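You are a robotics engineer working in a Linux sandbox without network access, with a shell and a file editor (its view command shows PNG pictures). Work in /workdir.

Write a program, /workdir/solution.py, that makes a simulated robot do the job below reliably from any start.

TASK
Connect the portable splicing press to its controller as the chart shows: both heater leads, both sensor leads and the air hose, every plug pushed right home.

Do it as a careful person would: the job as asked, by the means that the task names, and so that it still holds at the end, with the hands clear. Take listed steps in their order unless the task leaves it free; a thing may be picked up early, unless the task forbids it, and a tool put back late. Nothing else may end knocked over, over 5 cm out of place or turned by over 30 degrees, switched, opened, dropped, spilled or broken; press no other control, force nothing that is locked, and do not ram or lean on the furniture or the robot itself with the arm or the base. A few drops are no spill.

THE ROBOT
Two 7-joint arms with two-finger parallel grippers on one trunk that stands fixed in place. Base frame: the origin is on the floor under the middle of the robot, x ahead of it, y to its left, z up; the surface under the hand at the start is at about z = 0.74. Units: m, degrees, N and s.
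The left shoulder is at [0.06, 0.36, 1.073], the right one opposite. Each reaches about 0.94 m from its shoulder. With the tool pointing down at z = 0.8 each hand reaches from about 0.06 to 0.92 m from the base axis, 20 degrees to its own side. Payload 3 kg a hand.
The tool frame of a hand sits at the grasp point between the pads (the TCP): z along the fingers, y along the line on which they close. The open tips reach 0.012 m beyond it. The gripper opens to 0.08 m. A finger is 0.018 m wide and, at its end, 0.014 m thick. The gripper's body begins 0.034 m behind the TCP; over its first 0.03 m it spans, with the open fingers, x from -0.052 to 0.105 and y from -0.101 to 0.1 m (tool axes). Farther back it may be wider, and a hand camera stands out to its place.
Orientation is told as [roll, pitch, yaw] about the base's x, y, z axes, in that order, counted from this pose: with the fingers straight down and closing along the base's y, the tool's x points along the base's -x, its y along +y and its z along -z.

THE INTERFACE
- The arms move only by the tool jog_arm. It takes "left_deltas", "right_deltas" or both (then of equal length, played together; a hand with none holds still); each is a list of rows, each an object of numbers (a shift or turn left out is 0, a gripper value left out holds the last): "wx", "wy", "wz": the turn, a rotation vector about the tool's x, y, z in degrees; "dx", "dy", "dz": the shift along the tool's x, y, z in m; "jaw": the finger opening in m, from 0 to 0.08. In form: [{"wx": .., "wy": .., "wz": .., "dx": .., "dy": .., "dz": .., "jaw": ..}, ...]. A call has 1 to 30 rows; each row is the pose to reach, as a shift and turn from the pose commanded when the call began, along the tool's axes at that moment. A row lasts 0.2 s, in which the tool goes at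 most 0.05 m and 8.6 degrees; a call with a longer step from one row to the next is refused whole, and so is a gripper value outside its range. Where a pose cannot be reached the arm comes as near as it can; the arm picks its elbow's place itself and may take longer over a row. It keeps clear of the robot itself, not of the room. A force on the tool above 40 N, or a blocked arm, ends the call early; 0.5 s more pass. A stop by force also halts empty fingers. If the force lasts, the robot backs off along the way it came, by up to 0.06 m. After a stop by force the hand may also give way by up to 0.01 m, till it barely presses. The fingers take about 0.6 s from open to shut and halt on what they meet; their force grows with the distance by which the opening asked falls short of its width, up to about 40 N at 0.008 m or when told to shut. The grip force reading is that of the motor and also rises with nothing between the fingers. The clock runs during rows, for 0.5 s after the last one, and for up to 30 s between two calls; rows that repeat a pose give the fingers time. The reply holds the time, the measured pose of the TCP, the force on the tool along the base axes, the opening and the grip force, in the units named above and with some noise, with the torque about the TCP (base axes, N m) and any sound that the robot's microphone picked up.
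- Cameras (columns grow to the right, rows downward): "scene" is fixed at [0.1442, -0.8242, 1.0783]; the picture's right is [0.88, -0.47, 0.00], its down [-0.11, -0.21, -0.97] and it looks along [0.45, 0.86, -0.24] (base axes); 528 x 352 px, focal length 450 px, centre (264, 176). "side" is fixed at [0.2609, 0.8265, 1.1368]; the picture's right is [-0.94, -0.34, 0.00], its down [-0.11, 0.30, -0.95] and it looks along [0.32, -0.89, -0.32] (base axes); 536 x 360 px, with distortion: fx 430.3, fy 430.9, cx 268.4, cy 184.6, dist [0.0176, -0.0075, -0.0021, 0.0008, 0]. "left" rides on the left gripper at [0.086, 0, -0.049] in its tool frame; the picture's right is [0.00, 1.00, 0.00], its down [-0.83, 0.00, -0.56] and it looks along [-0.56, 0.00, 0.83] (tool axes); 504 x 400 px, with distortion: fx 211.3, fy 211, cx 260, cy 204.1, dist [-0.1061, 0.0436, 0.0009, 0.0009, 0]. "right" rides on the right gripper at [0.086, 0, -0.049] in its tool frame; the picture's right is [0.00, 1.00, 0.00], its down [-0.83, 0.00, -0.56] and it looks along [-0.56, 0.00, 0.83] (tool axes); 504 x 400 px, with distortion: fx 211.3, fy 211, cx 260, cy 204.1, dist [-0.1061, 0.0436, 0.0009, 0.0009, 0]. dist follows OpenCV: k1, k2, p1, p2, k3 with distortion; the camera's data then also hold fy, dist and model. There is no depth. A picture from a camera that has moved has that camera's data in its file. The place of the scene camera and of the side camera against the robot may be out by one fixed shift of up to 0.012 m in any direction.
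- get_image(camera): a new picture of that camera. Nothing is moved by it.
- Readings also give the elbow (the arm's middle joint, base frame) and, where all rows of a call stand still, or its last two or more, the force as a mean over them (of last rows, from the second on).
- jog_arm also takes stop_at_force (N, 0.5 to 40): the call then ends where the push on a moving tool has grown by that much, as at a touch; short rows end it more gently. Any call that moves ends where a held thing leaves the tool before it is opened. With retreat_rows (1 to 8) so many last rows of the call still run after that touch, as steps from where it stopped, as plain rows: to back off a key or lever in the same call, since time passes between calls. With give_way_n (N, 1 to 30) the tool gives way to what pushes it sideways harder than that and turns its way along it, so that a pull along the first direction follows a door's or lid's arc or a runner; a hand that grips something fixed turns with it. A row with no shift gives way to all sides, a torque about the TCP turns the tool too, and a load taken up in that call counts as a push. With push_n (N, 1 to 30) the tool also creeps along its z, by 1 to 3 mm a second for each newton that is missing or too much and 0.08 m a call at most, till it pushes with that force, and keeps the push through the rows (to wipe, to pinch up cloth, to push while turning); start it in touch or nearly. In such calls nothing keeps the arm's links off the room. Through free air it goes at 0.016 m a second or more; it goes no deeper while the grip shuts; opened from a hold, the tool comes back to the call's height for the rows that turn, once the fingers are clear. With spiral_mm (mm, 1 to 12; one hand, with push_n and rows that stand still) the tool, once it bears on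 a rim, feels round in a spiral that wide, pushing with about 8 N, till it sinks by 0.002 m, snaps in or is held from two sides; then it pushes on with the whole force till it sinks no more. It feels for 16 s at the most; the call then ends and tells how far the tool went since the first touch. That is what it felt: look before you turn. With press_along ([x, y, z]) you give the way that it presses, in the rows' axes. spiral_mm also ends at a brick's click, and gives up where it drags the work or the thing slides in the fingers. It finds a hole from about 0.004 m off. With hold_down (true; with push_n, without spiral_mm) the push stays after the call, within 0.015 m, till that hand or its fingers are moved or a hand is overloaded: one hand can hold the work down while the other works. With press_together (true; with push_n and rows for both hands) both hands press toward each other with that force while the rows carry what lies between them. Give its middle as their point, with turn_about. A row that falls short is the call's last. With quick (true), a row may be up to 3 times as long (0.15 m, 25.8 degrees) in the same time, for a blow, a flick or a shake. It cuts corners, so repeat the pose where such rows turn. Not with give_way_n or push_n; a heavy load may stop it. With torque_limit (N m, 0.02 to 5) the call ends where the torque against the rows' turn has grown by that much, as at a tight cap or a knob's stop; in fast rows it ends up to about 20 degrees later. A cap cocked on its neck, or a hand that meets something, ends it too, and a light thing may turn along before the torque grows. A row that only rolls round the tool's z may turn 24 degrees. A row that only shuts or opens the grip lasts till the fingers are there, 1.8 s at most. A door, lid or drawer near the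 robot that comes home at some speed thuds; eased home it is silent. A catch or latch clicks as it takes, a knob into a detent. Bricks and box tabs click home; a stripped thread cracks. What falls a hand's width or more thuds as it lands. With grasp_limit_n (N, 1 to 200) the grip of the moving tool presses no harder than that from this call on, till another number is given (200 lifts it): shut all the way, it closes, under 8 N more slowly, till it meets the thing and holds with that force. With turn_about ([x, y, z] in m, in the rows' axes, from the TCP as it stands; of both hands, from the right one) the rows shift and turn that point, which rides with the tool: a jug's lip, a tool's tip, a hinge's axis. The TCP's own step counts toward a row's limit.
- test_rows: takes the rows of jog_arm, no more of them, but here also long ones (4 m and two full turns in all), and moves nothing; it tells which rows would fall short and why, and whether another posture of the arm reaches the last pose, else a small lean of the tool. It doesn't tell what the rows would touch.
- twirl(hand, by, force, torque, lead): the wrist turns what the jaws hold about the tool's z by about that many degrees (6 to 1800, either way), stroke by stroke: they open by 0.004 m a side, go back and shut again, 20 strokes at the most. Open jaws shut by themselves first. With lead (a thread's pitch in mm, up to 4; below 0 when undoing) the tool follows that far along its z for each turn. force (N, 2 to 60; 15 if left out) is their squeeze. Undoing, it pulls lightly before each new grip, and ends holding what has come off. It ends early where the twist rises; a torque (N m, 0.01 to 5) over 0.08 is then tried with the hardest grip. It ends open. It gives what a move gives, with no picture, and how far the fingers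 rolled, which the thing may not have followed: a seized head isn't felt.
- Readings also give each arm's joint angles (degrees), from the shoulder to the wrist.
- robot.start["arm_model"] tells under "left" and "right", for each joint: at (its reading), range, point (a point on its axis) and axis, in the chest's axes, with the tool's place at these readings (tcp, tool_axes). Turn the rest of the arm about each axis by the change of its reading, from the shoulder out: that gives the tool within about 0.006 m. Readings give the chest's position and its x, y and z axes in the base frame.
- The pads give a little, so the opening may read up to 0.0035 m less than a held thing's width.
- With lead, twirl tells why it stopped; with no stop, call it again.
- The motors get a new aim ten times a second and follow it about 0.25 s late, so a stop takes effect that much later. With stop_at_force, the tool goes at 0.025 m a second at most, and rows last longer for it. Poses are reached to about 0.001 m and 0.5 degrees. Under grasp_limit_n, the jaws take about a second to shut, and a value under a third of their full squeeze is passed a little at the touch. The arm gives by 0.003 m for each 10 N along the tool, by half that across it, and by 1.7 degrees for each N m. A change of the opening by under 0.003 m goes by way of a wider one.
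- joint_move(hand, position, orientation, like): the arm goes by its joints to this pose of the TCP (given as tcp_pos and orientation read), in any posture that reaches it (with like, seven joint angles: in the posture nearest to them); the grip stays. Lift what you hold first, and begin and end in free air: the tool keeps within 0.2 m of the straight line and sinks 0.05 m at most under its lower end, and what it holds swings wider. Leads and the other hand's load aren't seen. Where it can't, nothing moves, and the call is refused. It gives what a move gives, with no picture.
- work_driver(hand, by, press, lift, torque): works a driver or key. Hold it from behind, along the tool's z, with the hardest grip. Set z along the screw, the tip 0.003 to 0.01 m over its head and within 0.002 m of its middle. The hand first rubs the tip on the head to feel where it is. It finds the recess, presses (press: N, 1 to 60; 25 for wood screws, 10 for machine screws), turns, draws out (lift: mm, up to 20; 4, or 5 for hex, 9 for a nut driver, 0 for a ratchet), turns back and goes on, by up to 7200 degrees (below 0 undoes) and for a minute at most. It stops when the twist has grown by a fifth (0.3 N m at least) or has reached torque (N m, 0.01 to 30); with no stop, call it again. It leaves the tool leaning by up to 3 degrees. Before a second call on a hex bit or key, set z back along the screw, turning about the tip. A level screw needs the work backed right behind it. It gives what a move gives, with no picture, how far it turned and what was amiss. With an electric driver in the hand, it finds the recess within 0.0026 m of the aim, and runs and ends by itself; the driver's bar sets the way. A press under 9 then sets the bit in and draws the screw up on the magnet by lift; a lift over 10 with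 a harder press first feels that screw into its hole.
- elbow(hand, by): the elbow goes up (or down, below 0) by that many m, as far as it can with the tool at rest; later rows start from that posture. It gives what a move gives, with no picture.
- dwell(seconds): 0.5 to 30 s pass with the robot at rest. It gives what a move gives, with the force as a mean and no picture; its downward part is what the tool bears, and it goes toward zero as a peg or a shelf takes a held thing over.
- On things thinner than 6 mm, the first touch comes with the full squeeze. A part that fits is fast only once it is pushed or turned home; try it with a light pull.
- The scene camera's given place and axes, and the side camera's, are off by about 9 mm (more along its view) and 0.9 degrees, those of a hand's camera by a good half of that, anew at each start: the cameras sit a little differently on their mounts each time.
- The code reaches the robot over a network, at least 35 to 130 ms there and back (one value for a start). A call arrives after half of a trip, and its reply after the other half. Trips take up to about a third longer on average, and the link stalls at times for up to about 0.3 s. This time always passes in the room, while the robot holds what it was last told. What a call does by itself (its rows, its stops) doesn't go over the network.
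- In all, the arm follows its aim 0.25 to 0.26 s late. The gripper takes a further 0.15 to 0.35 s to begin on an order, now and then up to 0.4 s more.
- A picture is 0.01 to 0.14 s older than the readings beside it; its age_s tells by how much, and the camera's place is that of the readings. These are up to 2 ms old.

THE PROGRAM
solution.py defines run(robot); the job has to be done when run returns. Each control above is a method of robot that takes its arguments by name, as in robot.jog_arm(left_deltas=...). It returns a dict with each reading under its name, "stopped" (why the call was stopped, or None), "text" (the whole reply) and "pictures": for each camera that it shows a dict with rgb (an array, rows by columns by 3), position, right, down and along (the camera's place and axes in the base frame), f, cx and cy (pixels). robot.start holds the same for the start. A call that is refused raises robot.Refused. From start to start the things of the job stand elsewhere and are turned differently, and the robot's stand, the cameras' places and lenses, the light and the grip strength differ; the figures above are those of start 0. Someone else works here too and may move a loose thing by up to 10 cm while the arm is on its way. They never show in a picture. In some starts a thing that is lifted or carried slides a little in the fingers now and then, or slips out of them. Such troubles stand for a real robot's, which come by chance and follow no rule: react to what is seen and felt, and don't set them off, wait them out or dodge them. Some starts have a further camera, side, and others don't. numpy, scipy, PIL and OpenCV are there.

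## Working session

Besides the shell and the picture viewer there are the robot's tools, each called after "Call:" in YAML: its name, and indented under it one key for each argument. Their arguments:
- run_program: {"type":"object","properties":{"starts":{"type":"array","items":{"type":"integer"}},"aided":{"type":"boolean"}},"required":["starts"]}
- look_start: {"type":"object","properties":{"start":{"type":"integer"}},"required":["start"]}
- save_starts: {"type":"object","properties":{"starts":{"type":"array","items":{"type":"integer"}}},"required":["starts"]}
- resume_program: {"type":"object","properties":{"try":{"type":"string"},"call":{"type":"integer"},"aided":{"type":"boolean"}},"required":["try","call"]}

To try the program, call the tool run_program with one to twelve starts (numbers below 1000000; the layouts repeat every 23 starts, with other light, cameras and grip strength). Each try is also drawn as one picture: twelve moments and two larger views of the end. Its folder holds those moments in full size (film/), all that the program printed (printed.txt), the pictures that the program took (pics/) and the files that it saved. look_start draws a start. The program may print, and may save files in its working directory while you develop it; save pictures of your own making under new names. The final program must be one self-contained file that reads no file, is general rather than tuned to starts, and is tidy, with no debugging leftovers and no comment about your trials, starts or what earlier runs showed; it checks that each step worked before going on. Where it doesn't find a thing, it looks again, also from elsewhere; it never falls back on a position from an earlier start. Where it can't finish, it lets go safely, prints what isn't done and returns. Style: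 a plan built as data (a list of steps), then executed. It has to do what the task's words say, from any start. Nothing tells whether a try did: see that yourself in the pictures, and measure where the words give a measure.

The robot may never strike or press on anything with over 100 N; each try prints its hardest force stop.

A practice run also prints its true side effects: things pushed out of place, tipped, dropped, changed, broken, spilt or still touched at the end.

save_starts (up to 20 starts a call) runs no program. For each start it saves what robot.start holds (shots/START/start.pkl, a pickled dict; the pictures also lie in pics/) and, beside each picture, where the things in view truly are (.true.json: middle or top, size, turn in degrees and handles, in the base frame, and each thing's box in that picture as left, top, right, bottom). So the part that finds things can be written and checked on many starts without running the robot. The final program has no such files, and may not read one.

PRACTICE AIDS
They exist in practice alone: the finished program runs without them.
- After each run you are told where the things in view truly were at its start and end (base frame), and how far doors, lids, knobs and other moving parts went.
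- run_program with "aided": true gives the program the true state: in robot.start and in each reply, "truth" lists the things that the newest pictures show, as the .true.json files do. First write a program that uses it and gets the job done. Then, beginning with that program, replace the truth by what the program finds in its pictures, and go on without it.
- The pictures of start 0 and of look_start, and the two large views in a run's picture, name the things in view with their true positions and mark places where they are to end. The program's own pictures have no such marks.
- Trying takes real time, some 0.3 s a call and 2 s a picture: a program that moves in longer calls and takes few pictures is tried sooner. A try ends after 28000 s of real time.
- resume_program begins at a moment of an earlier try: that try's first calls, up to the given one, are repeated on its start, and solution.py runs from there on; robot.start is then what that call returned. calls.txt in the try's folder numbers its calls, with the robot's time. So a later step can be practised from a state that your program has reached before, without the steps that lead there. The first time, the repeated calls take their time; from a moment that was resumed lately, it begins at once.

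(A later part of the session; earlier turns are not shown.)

```bash
cd /workdir; cat src/p5_job.py
```

```text
# ---------------------------------------------------------------- the job

SEARCH_SPOTS = [(0.5, 0.18, 1.02), (0.62, 0.18, 1.02), (0.42, 0.15, 1.0), (0.72, 0.12, 1.02), (0.55, 0.3, 1.02), (0.55, 0.02, 1.02)]
SURVEY_VIEWS = {"press": [(0, 45, 0.36, 0), (-30, 40, 0.22, -35), (0, 25, 0.19, 0), (30, 40, 0.22, 35)],
                "controller": [(0, 45, 0.36, 0), (-45, 65, 0.22, 0), (0, 35, 0.18, 0), (45, 65, 0.22, 0)]}
OVERVIEWS = [(-0.28, 0.08, 0.29), (-0.22, 0.24, 0.27), (-0.26, -0.08, 0.27), (-0.08, 0.22, 0.29), (-0.33, 0.12, 0.22)]
TRAVEL_HEIGHT = 0.2
USUAL_LEAN = {"press": 30, "controller": -39}
ORDER = {"press": ["yellow", "green", "black", "blue", "red"], "controller": ["red", "black", "blue", "green", "yellow"]}


class Job:
    def __init__(self, robot):
        self.link = Link(robot)
        self.arms = {hand: Arm(self.link, hand) for hand in ("left", "right")}
        self.machines, self.sightings, self.seated, self.parked = {}, [], set(), set()

    # -------- moving

    def space(self, filled=()):
        """As it is now, or as it will be once these sockets are filled too, with stiff cords standing off them."""
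        plugs = [self.machines[name].seated_plug(colour) for name, colour in sorted(self.seated | set(filled))]
        return Space(list(self.machines.values()), plugs, 0.04 if filled else 0.0)

    def arm_for(self, name):
        """The arm that works at this machine, with the other one out of its way."""
        for hand in set(self.arms) - self.parked - {HAND_FOR[name]}:
            self.park(hand)
        self.parked.discard(HAND_FOR[name])
        return self.arms[HAND_FOR[name]]

    def park(self, hand):
        arm = self.arms[hand]
        self.rise_to(arm, Pose(np.array([0.36, 0.5 * arm.outward, 1.06]), LEVEL))
        self.parked.add(hand)

    def travel(self, arm, goal, jaw=None, held=None, height=TRAVEL_HEIGHT, rest=1):
        """Go by a clear way at this height over the bench or more, feeling ahead where it is tight."""
        space = self.space()
        way = space.route(arm.pose, goal, max(arm.width, jaw or 0), held, space.bench + height)
        for tight, stretch in groupby(way, key=lambda step: step[1]):
            poses = [pose for pose, _ in stretch]
            options = {"stop_at_force": 15} if tight else {}
            if arm.play(poses, jaw, 0.015 if tight else 0.03 if held else 0.045, rest * (poses[-1] is way[-1][0]), **options):
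                raise Trouble("the hand met something on its way")
        if distance(arm.pose.position, goal.position) > 0.01:
            raise OutOfReach("the arm fell short of its goal")

    def rise_to(self, arm, goal):
        """Take the open hand to a pose high over the bench."""
        try:
            self.travel(arm, goal, jaw=OPEN)
        except OutOfReach:
            arm.follow(arm.pose.raised_to(goal.position[2]), stop_at_force=15)
        arm.unwind(goal)

    # -------- looking

    def locate(self, name):
        """Find the machine in the hand camera's picture, looking from elsewhere if need be."""
        arm = self.arm_for(name)
        for spot in [None] + SEARCH_SPOTS:
            if spot:
                arm.follow(arm.pose.raised_to(1.0), Pose(np.multiply(spot, [1, arm.outward, 1]), LEVEL), rest=1)
            found = find_machine(arm.look(), name, BENCH_Z, 5 if spot is None else 4)
            if found:
                self.machines[name] = found
                return
        raise Trouble(f"the {name} was not found")

    def survey(self, name):
        """Sight the machine's sockets from several sides."""
        arm = self.arm_for(name)
        for _ in range(3):
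            self.locate(name)
            machine, sightings = self.machines[name], []
            for azimuth, elevation, reach, roll in SURVEY_VIEWS[name]:
                arm.follow(viewpoint(machine.middle, machine.yaw + azimuth, elevation, reach, roll), rest=2)
                view = arm.look()
                pixels = match_sockets(view, machine, 0.016)
                if len(pixels) < 3:
                    break
                sightings.append((view, name, pixels))
            else:
                self.sightings += sightings
                return
        raise Trouble(f"the {name}'s sockets do not show clearly")

    def calibrate(self):
        mounts, self.machines, miss = calibrate(self.sightings, self.machines)
        if miss > 0.4:
            raise Trouble("the views of the sockets do not agree")
        for hand, mount in mounts.items():
            self.arms[hand].mount = mount

    def map(self, view, middle, size, pitch):
        space = self.space()
        return BenchMap(view, middle, size, pitch, space.bench, space.boxes + [plug.box(0.004) for plug in space.plugs])

    def look_down(self, name, eye):
        """A wide map of the bench, seen by the hand that works at this machine."""
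        arm = self.arm_for(name)
        self.rise_to(arm, camera_at(eye))
        view = arm.look()
        self.keep_track(view, name)
        return self.map(view, view.eye + [0.19, 0, 0], (0.56, 0.72), 0.001)

    def keep_track(self, view, name):
        """Correct the machine's place if its empty sockets show that it has moved."""
        machine, empty = self.machines[name], [colour for colour in CHART if (name, colour) not in self.seated]
        pixels = {colour: pixel for colour, pixel in match_sockets(view, machine, 0.012).items() if colour in empty}
        if not pixels and len(empty) > 2:
            self.machines[name] = find_machine(view, name, machine.origin[2], max(len(empty) - 1, 3), False) or machine
        elif len(pixels) > 1 and max(distance(view.project(machine.socket(c)), pixels[c]) for c in pixels) > 1.5:
            moved, miss = place_machine(view, machine, pixels, False)
            self.machines[name] = moved if miss < 0.6 else machine

    def own_end(self, top, name, colour):
        """Of the loose plugs of this colour in view, the one meant for this machine."""
        outward, plugs = OUTWARD[name], top.plugs(colour)[:2]
        if not any(seated == colour for _, seated in self.seated):
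            between = np.mean([machine.origin[1] for machine in self.machines.values()])
            plugs = [plug for plug in plugs if (plug.middle[1] - between + 0.1 * plug.axis[1]) * outward > 0]
        return plugs[0] if plugs else None

    def find_plug(self, name, colour):
        """A map and the plug in it; where no view shows the plug, the end of its cord tells where it is."""
        inferred = []
        for spot in OVERVIEWS:
            top = self.look_down(name, self.machines[name].pose.world(np.multiply(spot, [1, OUTWARD[name], 1])))
            plug = self.own_end(top, name, colour)
            if plug:
                return top, plug
            inferred += [(top, plug) for plug in top.inferred_plugs(colour)]
        if not inferred:
            raise Trouble(f"the {colour} lead was not found")
        return max(inferred, key=lambda found: found[1].middle[1] * OUTWARD[name])

    def look_at(self, arm, plug, poses):
        """A map round the plug from the first of these poses that the hand can take, and the plug in it."""
        space = self.space()
        pose = next((pose for pose in poses if space.clearance(pose, OPEN) > ROOMY and arm.reaches(pose)), arm.pose)
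        self.travel(arm, pose, jaw=OPEN, height=0.1, rest=2)
        near = self.map(arm.look(), plug.middle, (0.26, 0.26) if plug.seen else (0.4, 0.4), 0.0006)
        return near, nearest(near.plugs(plug.colour), plug, 0.025 if plug.seen else 0.07)

    def close_look(self, arm, plug):
        """The plug from the side and from above, which also tells whether it lies flat."""
        across = float(np.clip(wrapped(bearing(plug.axis) + 90, 180), -50, 50))
        side, from_side = self.look_at(arm, plug, [viewpoint(plug.middle, facing, elevation, reach)
                                                   for elevation, reach in ((40, 0.21), (45, 0.26), (55, 0.22))
                                                   for facing in (across, 0, across + 30, across - 30)])
        for turns in ((0, 35, -35), (-35, 35))[:1 + plug.seen]:
            near, from_above = self.look_at(arm, plug, [
                camera_at(plug.middle + UP * height - back * heading(across + more), across + more, lean)
                for back, height, lean in ((0.0, 0.19, -15), (0.04, 0.22, -10), (0.07, 0.26, 0), (0.14, 0.26, 0))
                for more in turns])
            if from_above:
                break
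        else:
            inferred = nearest(near.inferred_plugs(plug.colour), plug, 0.08)
            if inferred is None:
                raise Trouble(f"the {plug.colour} plug is not where it was")
            return near, inferred
        if from_side and distance(from_side.middle, from_above.middle) < 0.025:
            tilted = fit_plug([near, side], from_above, flat=False)
            if abs(tilted.axis[2]) > 0.07 or tilted.middle[2] > from_above.middle[2] + 0.002:
                return near, tilted
        return near, from_above

    def inspect(self, name):
        """Take note of any socket of this machine that has lost its plug."""
        arm = self.arm_for(name)
        self.rise_to(arm, camera_at(self.machines[name].pose.world([-0.24, 0, 0.29])))
        self.seated -= {(name, colour) for colour in match_sockets(arm.look(), self.machines[name], 0.003, 0.85)}

    # -------- handling plugs

    def loose_plugs(self, top, but):
        return [plug for colour in CHART for plug in top.plugs(colour) if distance(plug.middle, but.middle) > 0.012]

    def choose_grip(self, arm, top, plug, name, loose, tried, firm):
        machine, space = self.machines[name], self.space()
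        grips = loose_grips(plug, top)
        if firm and plug.seen:
            grips += firm_grips(plug, machine, lean_for(space.including(loose), machine, plug.colour), space.bench)
        for grip in ranked(grips, space.including(loose), top, top.others(plug), tried)[:25]:
            if arm.reaches(grip.pose.shifted(UP * 0.1), grip.pose):
                return grip
        raise Trouble(f"there is no room to grip the {plug.colour} plug")

    def pick(self, name, top, plug, tried, firm):
        """Take hold of the plug and lift it. Gives the grip and the plug's pose in the tool's frame."""
        arm, loose = self.arm_for(name), self.loose_plugs(top, plug)
        near, plug = self.close_look(arm, plug)
        grip = self.choose_grip(arm, near, plug, name, loose, tried, firm)
        tried.append(grip)
        above = grip.pose.shifted(UP * 0.024)
        self.travel(arm, above, jaw=grip.jaw, height=0.11)
        arm.settle(above)
        arm.follow(grip.pose, step=0.006, rest=1, stop_at_force=6)
        short = arm.pose.position[2] - grip.pose.position[2]
        if short > max(1.2 * grip.radius, 0.004):
            raise Trouble(f"the fingers did not get down round the {plug.colour} plug")
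        arm.set_jaw(0)
        crosswise = arm.width > 2 * grip.radius + 0.008
        held = arm.pose.sees((plug if crosswise else grip.aligned).pose)
        arm.follow(arm.pose.shifted(UP * 0.028), step=0.014)
        if arm.width < grip.radius:
            raise Trouble(f"the fingers missed the {plug.colour} plug")
        return replace(grip, firm=grip.firm and short < grip.radius - 0.003 and self.holds(arm, plug.colour)), held

    def holds(self, arm, colour):
        return abs(arm.width - (2 * CHART[colour].radius - 0.0013)) < 0.0015

    def ready_grip(self, name, plug, space):
        """The grip that takes this plug straight to its socket with room to spare, if there is one."""
        grips = firm_grips(plug, self.machines[name], USUAL_LEAN[name], space.bench, (-15, 0))[::2]
        return grips[0] if all(space.clearance(grip.pose, grip.jaw) > 0.012 for grip in grips) else None

    def lay_down(self, name, top, plug, grip, held, filled=()):
        """Put the held plug where it can be gripped well, also once these sockets are filled."""
        arm, machine = self.arm_for(name), self.machines[name]
        if arm.width < grip.radius:
            raise Trouble(f"the {plug.colour} plug slipped out of the fingers")
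        anchors = [self.machines[other].socket(colour) for other, colour in self.seated if colour == plug.colour]
        loose = self.loose_plugs(top, plug)
        space, later = self.space().including(loose), self.space(filled).including(loose)
        places = ((laid.pose.carrying(held), self.ready_grip(name, laid, later))
                  for laid in resting_places(top, plug, machine, anchors[0] if anchors else None))
        places = ((down, ready) for down, ready in places if ready and space.clearance(down, grip.jaw) > 0.008)
        down = next((down for down, ready in islice(places, 20)
                     if arm.reaches(down.shifted(UP * 0.03), down) and arm.reaches(ready.pose.shifted(UP * 0.1), ready.pose)), grip.pose)
        self.travel(arm, down.shifted(UP * 0.025), held=held, height=0, rest=0)
        self.put_down(arm, down)

    def put_down(self, arm, down):
        arm.follow(down.shifted(UP * 0.001), step=0.008, rest=1, stop_at_force=5)
        arm.set_jaw(min(OPEN, arm.width + 0.012))
        arm.follow(arm.pose.shifted(UP * 0.04), step=0.02)

    def insert(self, name, colour, held, loose):
        """Carry the plug to its socket and push it home. Tells whether it snapped in."""
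        arm, machine = self.arm_for(name), self.machines[name]
        for home, gap in seatings(self.space().including(loose), machine, colour, held)[:8]:
            hover = home.shifted(-machine.inward * (PIN + 0.025))
            if gap > -0.003 and arm.reaches(hover, home):
                break
        else:
            return False
        try:
            self.travel(arm, hover, held=held, height=0.07)
        except Trouble:
            return False
        mouth = home.shifted(-machine.inward * (PIN + 0.005))
        for spiral in (6, 10):
            if not self.holds(arm, colour):
                return False
            if not arm.follow(mouth, step=0.006, rest=1, stop_at_force=5):
                arm.settle(mouth)
            if self.push(arm, machine, spiral):
                return True
            if (home.position - arm.pose.position) @ machine.inward < PIN / 2:
                arm.set_jaw(arm.width + 0.005)
                arm.set_jaw(0)
                if self.push(arm, machine, 1):
                    return True
            arm.follow(arm.pose.shifted(machine.inward * ((hover.position - arm.pose.position) @ machine.inward)), step=0.008)
        return False

    def push(self, arm, machine, spiral):
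        heard = len(self.link.sounds)
        arm.jog([{}] * 3, push_n=20, spiral_mm=spiral, press_along=(arm.pose.frame.T @ machine.inward).tolist())
        return "snap" in self.link.sounds[heard:]

    def let_go(self, arm):
        arm.set_jaw(min(OPEN, arm.width + 0.009))
        back = arm.pose.shifted(arm.pose.frame[:, 2] * -0.04)
        arm.follow(back, step=0.01, stop_at_force=12)

    def recover(self, arm):
        """Free the hand after a mishap."""
        arm.set_jaw(min(OPEN, arm.width + 0.012))
        arm.follow(arm.pose.shifted(UP * 0.03 - heading(0) * 0.005), step=0.01, stop_at_force=15)

    # -------- freeing a lead that runs behind one of the controller's feet

    def caught_lead(self, name):
        """The colour of a lead that comes out from under the controller on the side of this machine's hand."""
        side, frame = OUTWARD[name], self.machines["controller"].pose
        top = self.look_down(name, frame.world([-0.23, 0.157 * side, 0.29]))
        strip = frame.world([(x, 0.146 * side, 0.0035) for x in np.arange(-0.04, 0.09, 0.001)])
        return next((colour for colour, lead in CHART.items() if lead.hue and top.read(top.masks[colour], strip).sum() > 2), None)

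    def tip_back(self, arm):
        """Push the controller's display until the front feet are off the bench. Gives the pose to return to."""
        controller, space = self.machines["controller"], self.space()
        ahead = heading(controller.yaw)
        frames = [tool_frame(controller.yaw - slew * arm.outward, lean) @ turn([0, 0, -roll * arm.outward])
                  for slew, lean, roll in ((0, 35, 0), (15, 52, 0), (15, 48, 90))]
        for push, frame, side in product((0.044, 0.032), frames, (0, 0.04, 0.08, 0.11)):
            ready = Pose(controller.pose.world([0.025, side * arm.outward, 0.124]), frame)
            if space.clearance(ready, 0) > 0.004 and arm.reaches(ready, ready.shifted(ahead * push)):
                break
        else:
            raise Trouble("the controller's display is out of reach")
        self.parked.discard(arm.hand)
        self.travel(arm, ready, jaw=0)
        if not arm.follow(ready.shifted(ahead * 0.025), step=0.003, rest=1, stop_at_force=5):
            raise Trouble("the fingers did not meet the controller")
        arm.follow(arm.pose.shifted(ahead * 0.027), step=0.004, rest=1)
        return ready

    def unhook(self, name, colour, tried):
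        """Sweep this end of the lead out to the front while the other hand tips the controller back."""
        top, plug = self.find_plug(name, colour)
        grip, held = self.pick(name, top, plug, tried, False)
        arm, controller = self.arm_for(name), self.machines["controller"]
        helper = next(other for other in self.arms.values() if other is not arm)
        corner = controller.pose.world([-0.048, 0.14 * arm.outward, 0.04])
        span = max(distance(corner[:2], arm.pose.position[:2]), 0.11)
        first = np.clip(abs(bearing(arm.pose.position - corner) - controller.yaw), 90, 140)
        sweep = [Pose(corner + (span + more) * heading(controller.yaw + arm.outward * angle), arm.pose.frame)
                 for angle, more in zip(np.linspace(first, 150, 5), np.linspace(0, 0.015 * len(tried), 5))]
        self.travel(arm, sweep[0], held=held, height=0)
        ready = self.tip_back(helper)
        arm.follow(*sweep[1:], step=0.01, rest=1, stop_at_force=10)
        helper.follow(ready, step=0.003, rest=1)
        self.put_down(arm, arm.pose.shifted(UP * (grip.pose.position[2] - arm.pose.position[2])))

    def free_leads(self):
        """See to it that no lead is caught under the controller."""
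        tried = {"press": [], "controller": []}
        for name in tried:
            for _ in range(4):
                colour = self.caught_lead(name)
                if colour is None:
                    break
                try:
                    self.unhook(name, colour, tried[name])
                except Trouble as trouble:
                    print(f"{trouble}; trying again")
                    self.recover(self.arms[HAND_FOR[name]])
        if any(tried.values()):
            self.sightings = [sighting for sighting in self.sightings if sighting[1] != "controller"]
            self.survey("controller")
            self.calibrate()

    # -------- connecting

    def shut_in(self, top, name, colour):
        """A plug whose turn comes later and that would by then be out of the hand's reach, if there is one."""
        order = ORDER[name]
        for k in range(order.index(colour) + 1, len(order)):
            plug, filled = self.own_end(top, name, order[k]), [(name, earlier) for earlier in order[:k]]
            if plug is None:
                continue
            firm = firm_grips(plug, self.machines[name], USUAL_LEAN[name], top.bench)
            sure = [grip for grip in loose_grips(plug, top) if grip.radius == plug.lead.radius and grip.cost < 3.6]
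            if not ranked(firm, self.space(filled), None, None, []) and not ranked(sure, self.space([(name, colour)]), None, None, []):
                return plug, filled
        return None

    def connect(self, name, colour):
        if (name, colour) in self.seated:
            return
        arm, tried, moved = self.arm_for(name), [], []
        for _ in range(10):
            try:
                top, plug = self.find_plug(name, colour)
                awkward = len(moved) < 3 and self.shut_in(top, name, colour)
                if awkward:
                    self.lay_down(name, top, awkward[0], *self.pick(name, top, awkward[0], moved, False), awkward[1])
                    continue
                grip, held = self.pick(name, top, plug, tried, True)
                if grip.firm and self.insert(name, colour, held, self.loose_plugs(top, plug)):
                    self.seated.add((name, colour))
                    self.let_go(arm)
                    return
                self.lay_down(name, top, plug, grip, held)
            except Trouble as trouble:
                print(f"{trouble}; trying again")
                self.recover(arm)
        raise Trouble(f"the {colour} plug would not go into the {name}")


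CONNECTIONS = [(name, colour) for name, order in ORDER.items() for colour in order]

PLAN = [
    (Job.survey, "controller"),
    (Job.survey, "press"),
    (Job.calibrate,),
    (Job.free_leads,),
    *[(Job.connect, name, colour) for name, colour in CONNECTIONS],
    (Job.inspect, "controller"),
    (Job.inspect, "press"),
    *[(Job.connect, name, colour) for name, colour in CONNECTIONS],
    (Job.park, "left"),
    (Job.park, "right"),
]
GROUNDWORK = (Job.survey, Job.calibrate)


def run(robot):
    job = Job(robot)
    for step, *arguments in PLAN:
        try:
            step(job, *arguments)
        except Trouble as trouble:
            print(f"{step.__name__}: {trouble}")
            if step in GROUNDWORK:
                break
    for name, colour in CONNECTIONS:
        if (name, colour) not in job.seated:
            print(f"Not done: the {colour} plug is not in the {name}'s {CHART[colour].socket} socket.")
```

```bash
cd /workdir; cat src/p1_cam.py src/p2_plug.py
```

```text
# ---------------------------------------------------------------- cameras

class View:
    """A hand camera's picture; mount is the correction of its given place (m) and axes (degrees)."""

    def __init__(self, picture, hand, mount, fingers=()):
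        self.picture, self.hand, self.fingers, self.rgb = picture, hand, list(fingers), picture["rgb"]
        given = axes(picture["along"], picture["right"])
        self.eye = np.array(picture["position"], float) + given @ mount[:3]
        self.frame = given @ turn(mount[3:])
        self.focal = np.array([picture["f"], picture.get("fy", picture["f"])], float)
        self.centre = np.array([picture["cx"], picture["cy"]], float)
        self.dist = np.array(picture.get("dist", np.zeros(5)), float)

    def remounted(self, mount):
        return View(self.picture, self.hand, mount, self.fingers)

    def project(self, points):
        """Pixels of points in the base frame; far outside the picture for those behind the lens."""
        c = (np.asarray(points, float) - self.eye) @ self.frame
        depth = np.maximum(c[..., 2], 1e-3)
        x, y = np.clip(c[..., 0] / depth, -4, 4), np.clip(c[..., 1] / depth, -4, 4)
        k1, k2, p1, p2, k3 = self.dist
        r = x * x + y * y
        bounded = np.minimum(r, 3.0)
        gain = 1 + bounded * (k1 + bounded * (k2 + bounded * k3))
        bent = np.stack([x * gain + 2 * p1 * x * y + p2 * (r + 2 * x * x),
                         y * gain + p1 * (r + 2 * y * y) + 2 * p2 * x * y], axis=-1)
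        return bent * self.focal + self.centre

    def rays(self, pixels):
        matrix = np.array([[self.focal[0], 0, self.centre[0]], [0, self.focal[1], self.centre[1]], [0, 0, 1]])
        flat = cv2.undistortPointsIter(np.asarray(pixels, float).reshape(-1, 1, 2), matrix, self.dist, None, None,
                                       (cv2.TERM_CRITERIA_COUNT, 30, 0)).reshape(-1, 2)
        return unit(np.c_[flat, np.ones(len(flat))] @ self.frame.T)

    def at_height(self, pixels, z):
        rays = self.rays(pixels)
        return self.eye + rays * ((z - self.eye[2]) / np.minimum(rays[:, 2], -1e-3))[:, None]

    def sample(self, image, pixels, blend=cv2.INTER_LINEAR):
        pixels = pixels.astype(np.float32)
        return cv2.remap(image, pixels[..., 0], pixels[..., 1], blend)

    def shows(self, pixels, border=3):
        height, width = self.rgb.shape[:2]
        return ((pixels >= border) & (pixels < [width - border, height - border])).all(axis=-1)


def plane_grid(middle, across, down, columns, rows, pitch):
    a, b = np.meshgrid((np.arange(columns) - (columns - 1) / 2) * pitch, (np.arange(rows) - (rows - 1) / 2) * pitch)
    return middle + a[..., None] * across + b[..., None] * down


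# ---------------------------------------------------------------- finding the machines

def socket_template(name, colour, pitch, blur):
    """A socket on its panel: dark hole, bright ring, grey flange with four bright screws. The blur is a
    covariance in the panel's plane."""
    half, fine = int(0.014 / pitch), 3
    line = np.arange(-(half + 6) * fine, (half + 6) * fine + 1) * pitch / fine
    x, y = np.meshgrid(line, line)
    r = np.hypot(x, y)
    face = np.where(r < CHART[colour].pin_radius + 0.0002, 0.1, np.where(r < 0.0097, 1.0, 0.42))
    face[np.hypot(abs(x) - 0.0103, abs(y) - 0.0103) < 0.0012] = 0.9
    face[np.maximum(abs(x), abs(y)) > 0.013] = 1.05 if name == "controller" else 0.3 if colour == "blue" else 0.8
    u, v = np.meshgrid(*[2 * np.pi * np.fft.fftfreq(len(line), pitch / fine)] * 2)
    spread = blur + np.eye(2) * pitch ** 2 / 12
    soft = np.fft.ifft2(np.fft.fft2(face) * np.exp(-(spread[0, 0] * u * u + 2 * spread[0, 1] * u * v + spread[1, 1] * v * v) / 2))
    return soft.real[6 * fine:-6 * fine:fine, 6 * fine:-6 * fine:fine].astype(np.float32)


def match_socket(view, machine, colour, reach):
    """Pixel and match score of one socket, searched within reach of where it should be."""
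    pitch, middle = 0.0007, machine.socket(colour)
    if not view.shows(view.project(middle), 8):
        return None, 0.0
    across, down = machine.face_axes()
    scale = (view.project(middle + 0.001 * np.array([across, down])) - view.project(middle)) / 0.001
    template = socket_template(machine.name, colour, pitch, 0.8 ** 2 * np.linalg.inv(scale @ scale.T + np.eye(2)))
    size = len(template) + 2 * int(reach / pitch)
    grid = plane_grid(middle, across, down, size, size, pitch)
    patch = view.sample(view.rgb, view.project(grid), cv2.INTER_CUBIC).astype(np.float32).mean(axis=2)
    scores = cv2.matchTemplate(patch, template, cv2.TM_CCOEFF_NORMED)
    j, i = np.unravel_index(scores.argmax(), scores.shape)
    if min(i, j) == 0 or max(i, j) == len(scores) - 1:
        return None, 0.0

    def summit(before, top, after):
        return 0.5 * (before - after) / min(before - 2 * top + after, -1e-9) - (len(scores) - 1) / 2

    shift = (i + summit(*scores[j, i - 1:i + 2])) * across + (j + summit(*scores[j - 1:j + 2, i])) * down
    return view.project(middle + pitch * shift), float(scores[j, i])


def match_sockets(view, machine, reach, least=0.75):
    """The sockets that show clearly, as {colour: pixel}."""
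    found = {colour: match_socket(view, machine, colour, reach) for colour in CHART}
    return {colour: pixel for colour, (pixel, score) in found.items() if score > least}


def socket_candidates(view, name, bench):
    """Pixels of everything that looks like a socket of this machine, with match scores."""
    pitch, grey, found = 0.0013, view.rgb.astype(np.float32).mean(axis=2), []
    if name == "press":
        planes = [(np.array([x, view.eye[1], bench + 0.09]), np.cross(UP, heading(yaw)), UP, 700, 260)
                  for x in np.arange(0.56, 0.9, 0.07) for yaw in (-14, 0, 14) if x > view.eye[0] + 0.06]
    else:
        planes = [(np.array([0.75, view.eye[1], bench + 0.061]), heading(90), heading(0), 700, 400)]
    templates = [socket_template(name, colour, pitch, np.diag([0.0012, 0.0018]) ** 2) for colour in ("red", "blue", "green")]
    for middle, across, down, columns, rows in planes:
        pixels = view.project(plane_grid(middle, across, down, columns, rows, pitch))
        flat = view.sample(grey, pixels)
        flat += np.random.default_rng(0).normal(0, 2, flat.shape).astype(np.float32)
        scores = np.max([cv2.matchTemplate(flat, template, cv2.TM_CCOEFF_NORMED) for template in templates], axis=0)
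        half = (rows - len(scores)) // 2
        for j, i in np.argwhere((scores > 0.5) & (scores == cv2.dilate(scores, np.ones((9, 9))))):
            found.append((float(scores[j, i]), pixels[j + half, i + half]))
    kept = []
    for score, pixel in sorted(found, key=lambda f: -f[0]):
        if len(kept) < 30 and all(distance(pixel, other) > 4 for _, other in kept):
            kept.append((score, pixel))
    return np.array([k[0] for k in kept]), np.array([k[1] for k in kept])


def place_machine(view, guess, pixels, free_height):
    """The machine's place that best explains these socket pixels, and the worst miss in pixels."""
    def moved(x):
        return Machine(guess.name, guess.origin + np.r_[x[:2], x[3] * free_height] / 1000, guess.yaw + x[2])

    def misses(x):
        return np.concatenate([view.project(moved(x).socket(c)) - p for c, p in pixels.items()] + [x * 0.003])

    fit = least_squares(misses, np.zeros(4), diff_step=None)
    return moved(fit.x), float(abs(fit.fun[:-4]).max())


def find_machine(view, name, bench, needed=5, free_height=True):
    """Search a whole picture for the machine's pattern of sockets."""
    scores, pixels = socket_candidates(view, name, bench)
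    if len(scores) < needed:
        return None
    layout = np.array(list(SOCKETS[name].values()), float)
    spots = [view.at_height(pixels, bench + z) for z in layout[:, 2]]
    guesses = []
    for i, j in ((0, 4), (0, 3), (1, 4), (1, 3), (0, 2), (2, 4), (0, 1), (1, 2), (2, 3), (3, 4)):
        span = spots[i][:, None] - spots[j][None]
        length = layout[i, 1] - layout[j, 1]
        fits = (abs(np.linalg.norm(span[..., :2], axis=2) - length) < 0.008 + 0.07 * length) & (span[..., 1] > 0.7 * length)
        for a, b in np.argwhere(fits):
            yaw = bearing(span[a, b]) - 90
            origin = (spots[i][a] + spots[j][b]) / 2 - turn(UP * yaw) @ (layout[i] + layout[j]) / 2
            guess = Machine(name, origin, yaw)
            apart = np.linalg.norm(view.project(guess.pose.world(layout))[:, None] - pixels, axis=2)
            guesses.append(((scores * np.exp(-(apart / 5) ** 2)).max(axis=1).sum(), guess))
    best, best_score = None, 0.0
    for _, machine in sorted(guesses, key=lambda g: -g[0])[:8]:
        for reach in (0.012, 0.004):
            seen = match_sockets(view, machine, reach)
            if len(seen) < 2:
                break
            machine, miss = place_machine(view, machine, seen, free_height)
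        if len(seen) >= needed and miss < 1.5 and abs(machine.origin[2] - bench) < 0.04:
            score = sum(match_socket(view, machine, colour, 0.003)[1] for colour in seen)
            if score > best_score:
                best, best_score = machine, score
    return best


def calibrate(sightings, machines):
    """Fit both camera mounts, the bench height and the machines' places to all socket sightings."""
    hands, names = ("left", "right"), list(machines)

    def unpack(x):
        mounts = {hand: x[6 * k:6 * k + 6] * [1e-3, 1e-3, 1e-3, 0.1, 0.1, 0.1] for k, hand in enumerate(hands)}
        placed = {}
        for k, name in enumerate(names):
            dx, dy, yaw = x[13 + 3 * k:16 + 3 * k]
            origin = np.r_[machines[name].origin[:2] + [dx / 1000, dy / 1000], BENCH_Z + x[12] / 1000]
            placed[name] = Machine(name, origin, machines[name].yaw + yaw)
        return mounts, placed

    def misses(x):
        mounts, placed = unpack(x)
        rows = [x[:13] * 0.015, x[13:] * 1e-4]
        for view, name, pixels in sightings:
            seen = view.remounted(mounts[view.hand]).project([placed[name].socket(c) for c in pixels])
            rows.append((seen - list(pixels.values())).ravel())
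        return np.concatenate(rows)

    fit = least_squares(misses, np.zeros(13 + 3 * len(names)), loss="soft_l1", f_scale=0.4)
    return *unpack(fit.x), float(np.median(abs(fit.fun[len(fit.x):])))



# ---------------------------------------------------------------- finding the leads

def disc(radius):
    return cv2.getStructuringElement(cv2.MORPH_ELLIPSE, (2 * int(round(radius)) + 1,) * 2)


def distance_from(mask, pitch):
    return cv2.distanceTransform((~mask).astype(np.uint8), cv2.DIST_L2, 5) * pitch


class BenchMap:
    """A view redrawn from straight above at the height of the cords, with a mask for each lead.
    Columns run along x, rows along y."""

    def __init__(self, view, middle, size, pitch, bench, obstacles):
        self.view, self.pitch, self.bench = view, pitch, bench
        grid = plane_grid(np.r_[middle[:2], bench + 0.0035], heading(0), heading(90),
                          int(size[0] / pitch), int(size[1] / pitch), pitch)
        self.corner, pixels = grid[0, 0], view.project(grid)
        hidden = np.any([box.hides(view.eye, grid[::2, ::2]) for box in obstacles + view.fingers], axis=0)
        self.seen = view.shows(pixels) & ~np.kron(hidden, np.ones((2, 2), bool))[:len(grid), :grid.shape[1]]
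        if self.seen.sum() * pitch ** 2 < 0.002:
            raise Trouble("the bench is out of sight")
        rgb = view.sample(cv2.GaussianBlur(view.rgb.astype(np.float32), (0, 0), 0.4), pixels, cv2.INTER_CUBIC)
        shown = rgb[self.seen][::7]
        white = np.median(shown[shown.min(axis=1) >= np.percentile(shown.min(axis=1), 60)], axis=0)
        hue, saturation, value = cv2.split(cv2.cvtColor(np.maximum(rgb / white, 1e-3), cv2.COLOR_RGB2HSV))
        light = cv2.morphologyEx(value * self.seen, cv2.MORPH_CLOSE, np.ones((int(0.04 / pitch),) * 2))
        light = np.clip(cv2.blur(light, (int(0.01 / pitch),) * 2), 0.6, 1.05)
        bare = cv2.morphologyEx((self.seen & (saturation < 0.2) & (value > 0.55)).astype(np.uint8), cv2.MORPH_OPEN,
                                np.ones((int(0.012 / pitch),) * 2))
        self.top = np.zeros_like(bare)
        cv2.fillConvexPoly(self.top, cv2.convexHull(cv2.findNonZero(bare)), 1)
        self.top = self.top.astype(bool)
        usable = self.seen & self.top
        self.masks = {colour: usable & (saturation > 0.32) & (value > 0.25) & (abs((hue - lead.hue + 180) % 360 - 180) < 20)
                      for colour, lead in CHART.items() if lead.hue is not None}
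        self.dark = usable & (saturation <= 0.32) & (value < 0.6 * light)
        black = cv2.morphologyEx((self.dark & (value < 0.5 * light)).astype(np.uint8), cv2.MORPH_CLOSE, disc(0.0012 / pitch))
        self.masks["black"] = (black > 0) & (distance_from(~self.seen, pitch) > 0.004)
        self.depths = {colour: distance_from(~mask, pitch) for colour, mask in self.masks.items()}

    def cells(self, points):
        """Where points of the room show in the map, as (column, row)."""
        way = np.asarray(points) - self.view.eye
        flat = self.view.eye + way * ((self.corner[2] - self.view.eye[2]) / np.minimum(way[..., 2:], -1e-3))
        return (flat - self.corner)[..., :2] / self.pitch

    def spots(self, cells, height):
        """The points at this height over the bench that show at these cells."""
        way = self.corner + np.insert(np.asarray(cells, float) * self.pitch, 2, 0, axis=-1) - self.view.eye
        return self.view.eye + way * ((self.bench + height - self.view.eye[2]) / way[..., 2:])

    def read(self, layer, points):
        cells = np.clip(np.round(self.cells(points)).astype(int), 0, np.array(layer.shape[::-1]) - 1)
        return layer[cells[..., 1], cells[..., 0]]

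    def silhouette(self, plug):
        cells = self.cells(plug.rims())
        return cells[cv2.convexHull(cells.astype(np.float32), returnPoints=False)[:, 0]]

    def likeness(self, plug):
        """How well a barrel in this place fills its colour's mask and leaves the surroundings empty."""
        hull = self.silhouette(plug)
        first = np.maximum(hull.min(axis=0) - 0.004 / self.pitch, 0).astype(int)
        last = np.maximum(hull.max(axis=0) + 0.004 / self.pitch, 0).astype(int)
        window = self.masks[plug.colour][first[1]:last[1], first[0]:last[0]]
        if min(window.shape) < 2:
            return 0.0
        drawn = cv2.fillConvexPoly(np.zeros(window.shape, np.uint8), np.round((hull - first) * 16).astype(np.int32), 1, shift=4)
        around = cv2.dilate(drawn, disc(0.004 / self.pitch)) > drawn
        return float(window[drawn > 0].sum() / max(cv2.contourArea(hull.astype(np.float32)), drawn.sum(), 1)
                     - window[around].sum() / max(around.sum(), 1))

    def cord_end(self, plug):
        """How much the plug's rear looks like a black boot with a cord behind it."""
        boot = self.read(self.dark, plug.tail + np.outer([0.001, 0.003, 0.005], plug.axis)).mean()
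        fan = np.array([heading(bearing(plug.axis) + 180 + a) for a in range(-40, 41, 4)])
        level = np.r_[plug.tail[:2], (plug.tail[2] + self.corner[2]) / 2]
        cord = np.mean([self.read(self.masks[plug.colour], level + far * fan).max() for far in (0.008, 0.013, 0.018)])
        return float(boot + cord)

    def edge(self, plug):
        """Outline points of the colour's mask near the barrel."""
        contours = cv2.findContours(self.masks[plug.colour].astype(np.uint8), cv2.RETR_LIST, cv2.CHAIN_APPROX_NONE)[0]
        points = np.vstack([np.zeros((0, 1, 2)), *contours])[:, 0]
        points = points[abs(outside(self.silhouette(plug), points)) < 0.004 / self.pitch]
        covered = ~self.seen | np.any([mask for colour, mask in self.masks.items()
                                       if colour not in (plug.colour, "black")], axis=0)
        return points[distance_from(covered, self.pitch)[points[:, 1].astype(int), points[:, 0].astype(int)] > 0.0015]

    def plugs(self, colour):
        """Every plug of this colour, the likeliest first."""
        lead, found = CHART[colour], []
        bulk = cv2.GaussianBlur(self.masks[colour].astype(np.float32), (0, 0), 0.9 * lead.radius / self.pitch)
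        peaks = np.argwhere((bulk > 0.45) & (bulk == cv2.dilate(bulk, np.ones((int(0.02 / self.pitch),) * 2))))
        for cell in sorted(peaks, key=lambda cell: -bulk[tuple(cell)])[:6]:
            middle = self.spots(cell[::-1], lead.radius)
            if any(distance(middle, other.middle) < 0.015 for other in found):
                continue
            guesses = [Plug(colour, middle + along * heading(a), heading(a))
                       for a in range(0, 180, 15) for along in (0, -0.005, 0.005)]
            plug = fit_plug([self], max(guesses, key=self.likeness))
            plug = max(plug, replace(plug, axis=-plug.axis), key=self.cord_end)
            if self.likeness(plug) > 0.48 and self.cord_end(plug) > 0.6:
                found.append(plug)
        return sorted(found, key=lambda plug: -self.likeness(plug))

    def trace(self, colour, start, way, length, step=0.01):
        """Points along a cord from start on, setting out on this bearing, as far as it can be followed."""
        points, bends = [np.r_[start[:2], self.corner[2]]], np.arange(-45, 46, 5)
        while len(points) * step <= length:
            fan = np.array([heading(way + bend) for bend in bends])
            depth = [self.read(self.depths[colour], points[-1] + far * step * fan) for far in (1, 2)]
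            best = np.argmax(depth[0] + 0.5 * depth[1] - abs(bends) * 2e-5)
            if depth[0][best] == depth[1][best] == 0:
                break
            way += bends[best]
            points.append(points[-1] + step * fan[best])
        return np.array(points)

    def cord_from(self, plug, length):
        return self.trace(plug.colour, plug.tail, bearing(-plug.axis), length)

    def inferred_plugs(self, colour):
        """A plug at each place where this colour's cord thickens or goes out of sight, other than under a lead."""
        lead, depth, found = CHART[colour], self.depths[colour], []
        covers = distance_from(np.any([self.masks[other] for other in CHART if other not in (colour, "black")], axis=0), self.pitch)
        cells = np.argwhere((depth > 0.5 * lead.cord_radius) & (depth < lead.cord_radius + 0.0015))[:, ::-1]
        unvisited = self.spots(cells, 0.0035)
        while len(unvisited):
            patch = unvisited[np.linalg.norm(unvisited - unvisited[len(unvisited) // 2], axis=1) < 0.008]
            way = bearing(np.linalg.svd(patch - patch.mean(axis=0), full_matrices=False)[2][0])
            halves = [self.trace(colour, patch.mean(axis=0), way + back, CORD) for back in (0, 180)]
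            halves = [half[:1 + np.argmax(np.r_[self.read(depth, half[1:]) > lead.cord_radius + 0.0025, True])] for half in halves]
            line = np.vstack([halves[1][::-1], halves[0][1:]])
            unvisited = unvisited[np.linalg.norm(unvisited[:, None] - line, axis=2).min(axis=1) > 0.016]
            for run in (line, line[::-1]) if len(line) > 5 else ():
                axis = unit(run[-1] - run[-3])
                if self.read(covers, run[-1] + np.outer([0.005, 0.012], axis)).min() > 0.003:
                    middle = np.r_[run[-1, :2], self.bench + lead.radius] + axis * (BOOT + lead.barrel / 2)
                    found.append(Plug(colour, middle, axis, False))
        return found

    def others(self, plug):
        """Mask of every lead but this plug's."""
        mask = np.any([mask for colour, mask in self.masks.items() if colour not in (plug.colour, "black")], axis=0)
        if plug.colour != "black":
            mask |= cv2.morphologyEx(self.masks["black"].astype(np.uint8), cv2.MORPH_OPEN, disc(0.002 / self.pitch)) > 0
        own = np.zeros(mask.shape, np.uint8)
        cv2.fillConvexPoly(own, np.round(self.silhouette(plug)).astype(np.int32), 1)
        cv2.line(own, *np.round(self.cells([plug.tip, plug.tail])).astype(int).tolist(), 1, int(0.009 / self.pitch))
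        return mask & (distance_from(own > 0, self.pitch) > 0.0025)


def nearest(plugs, to, within):
    return min((plug for plug in plugs if distance(plug.middle, to.middle) < within),
               key=lambda plug: distance(plug.middle, to.middle), default=None)


def outside(hull, points):
    """How far points lie outside a convex outline, below zero inside it."""
    sides = unit(np.roll(hull, -1, axis=0) - hull)
    normals = sides[:, ::-1] * [1, -1]
    return (points @ normals.T - (hull * normals).sum(axis=1)).max(axis=1)


def fit_plug(maps, guess, flat=True):
    """Fit the barrel's outline to the edges in these maps; flat keeps it lying on the bench."""
    def moved(x):
        rise, pitch = (0, 0) if flat else x[3:5]
        middle = np.r_[guess.middle[:2] + x[:2] / 1000, maps[0].bench + guess.lead.radius + rise / 1000]
        return Plug(guess.colour, middle, unit(heading(bearing(guess.axis) + x[2]) + UP * np.tan(np.radians(pitch))))

    def misses(x, edges):
        plug, rows = moved(x), [x * np.r_[0.01, 0.01, 0.01, 0.05, 0.02, np.ones(len(maps))]]
        for k, (top, edge) in enumerate(zip(maps, edges)):
            pixel = distance(top.view.eye, plug.middle) / top.view.focal[0] / top.pitch
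            rows.append(outside(top.silhouette(plug), edge) / pixel - x[5 + k])
        return np.concatenate(rows)

    x = np.zeros(5 + len(maps))
    for scale in (1.0, 0.4) if flat else (3.0, 1.5, 0.5):
        edges = [top.edge(moved(x)) for top in maps]
        x = least_squares(lambda y: misses(y - 100, edges), x + 100, loss="cauchy", f_scale=scale, diff_step=1e-4,
                          max_nfev=25).x - 100
    return moved(x)
```

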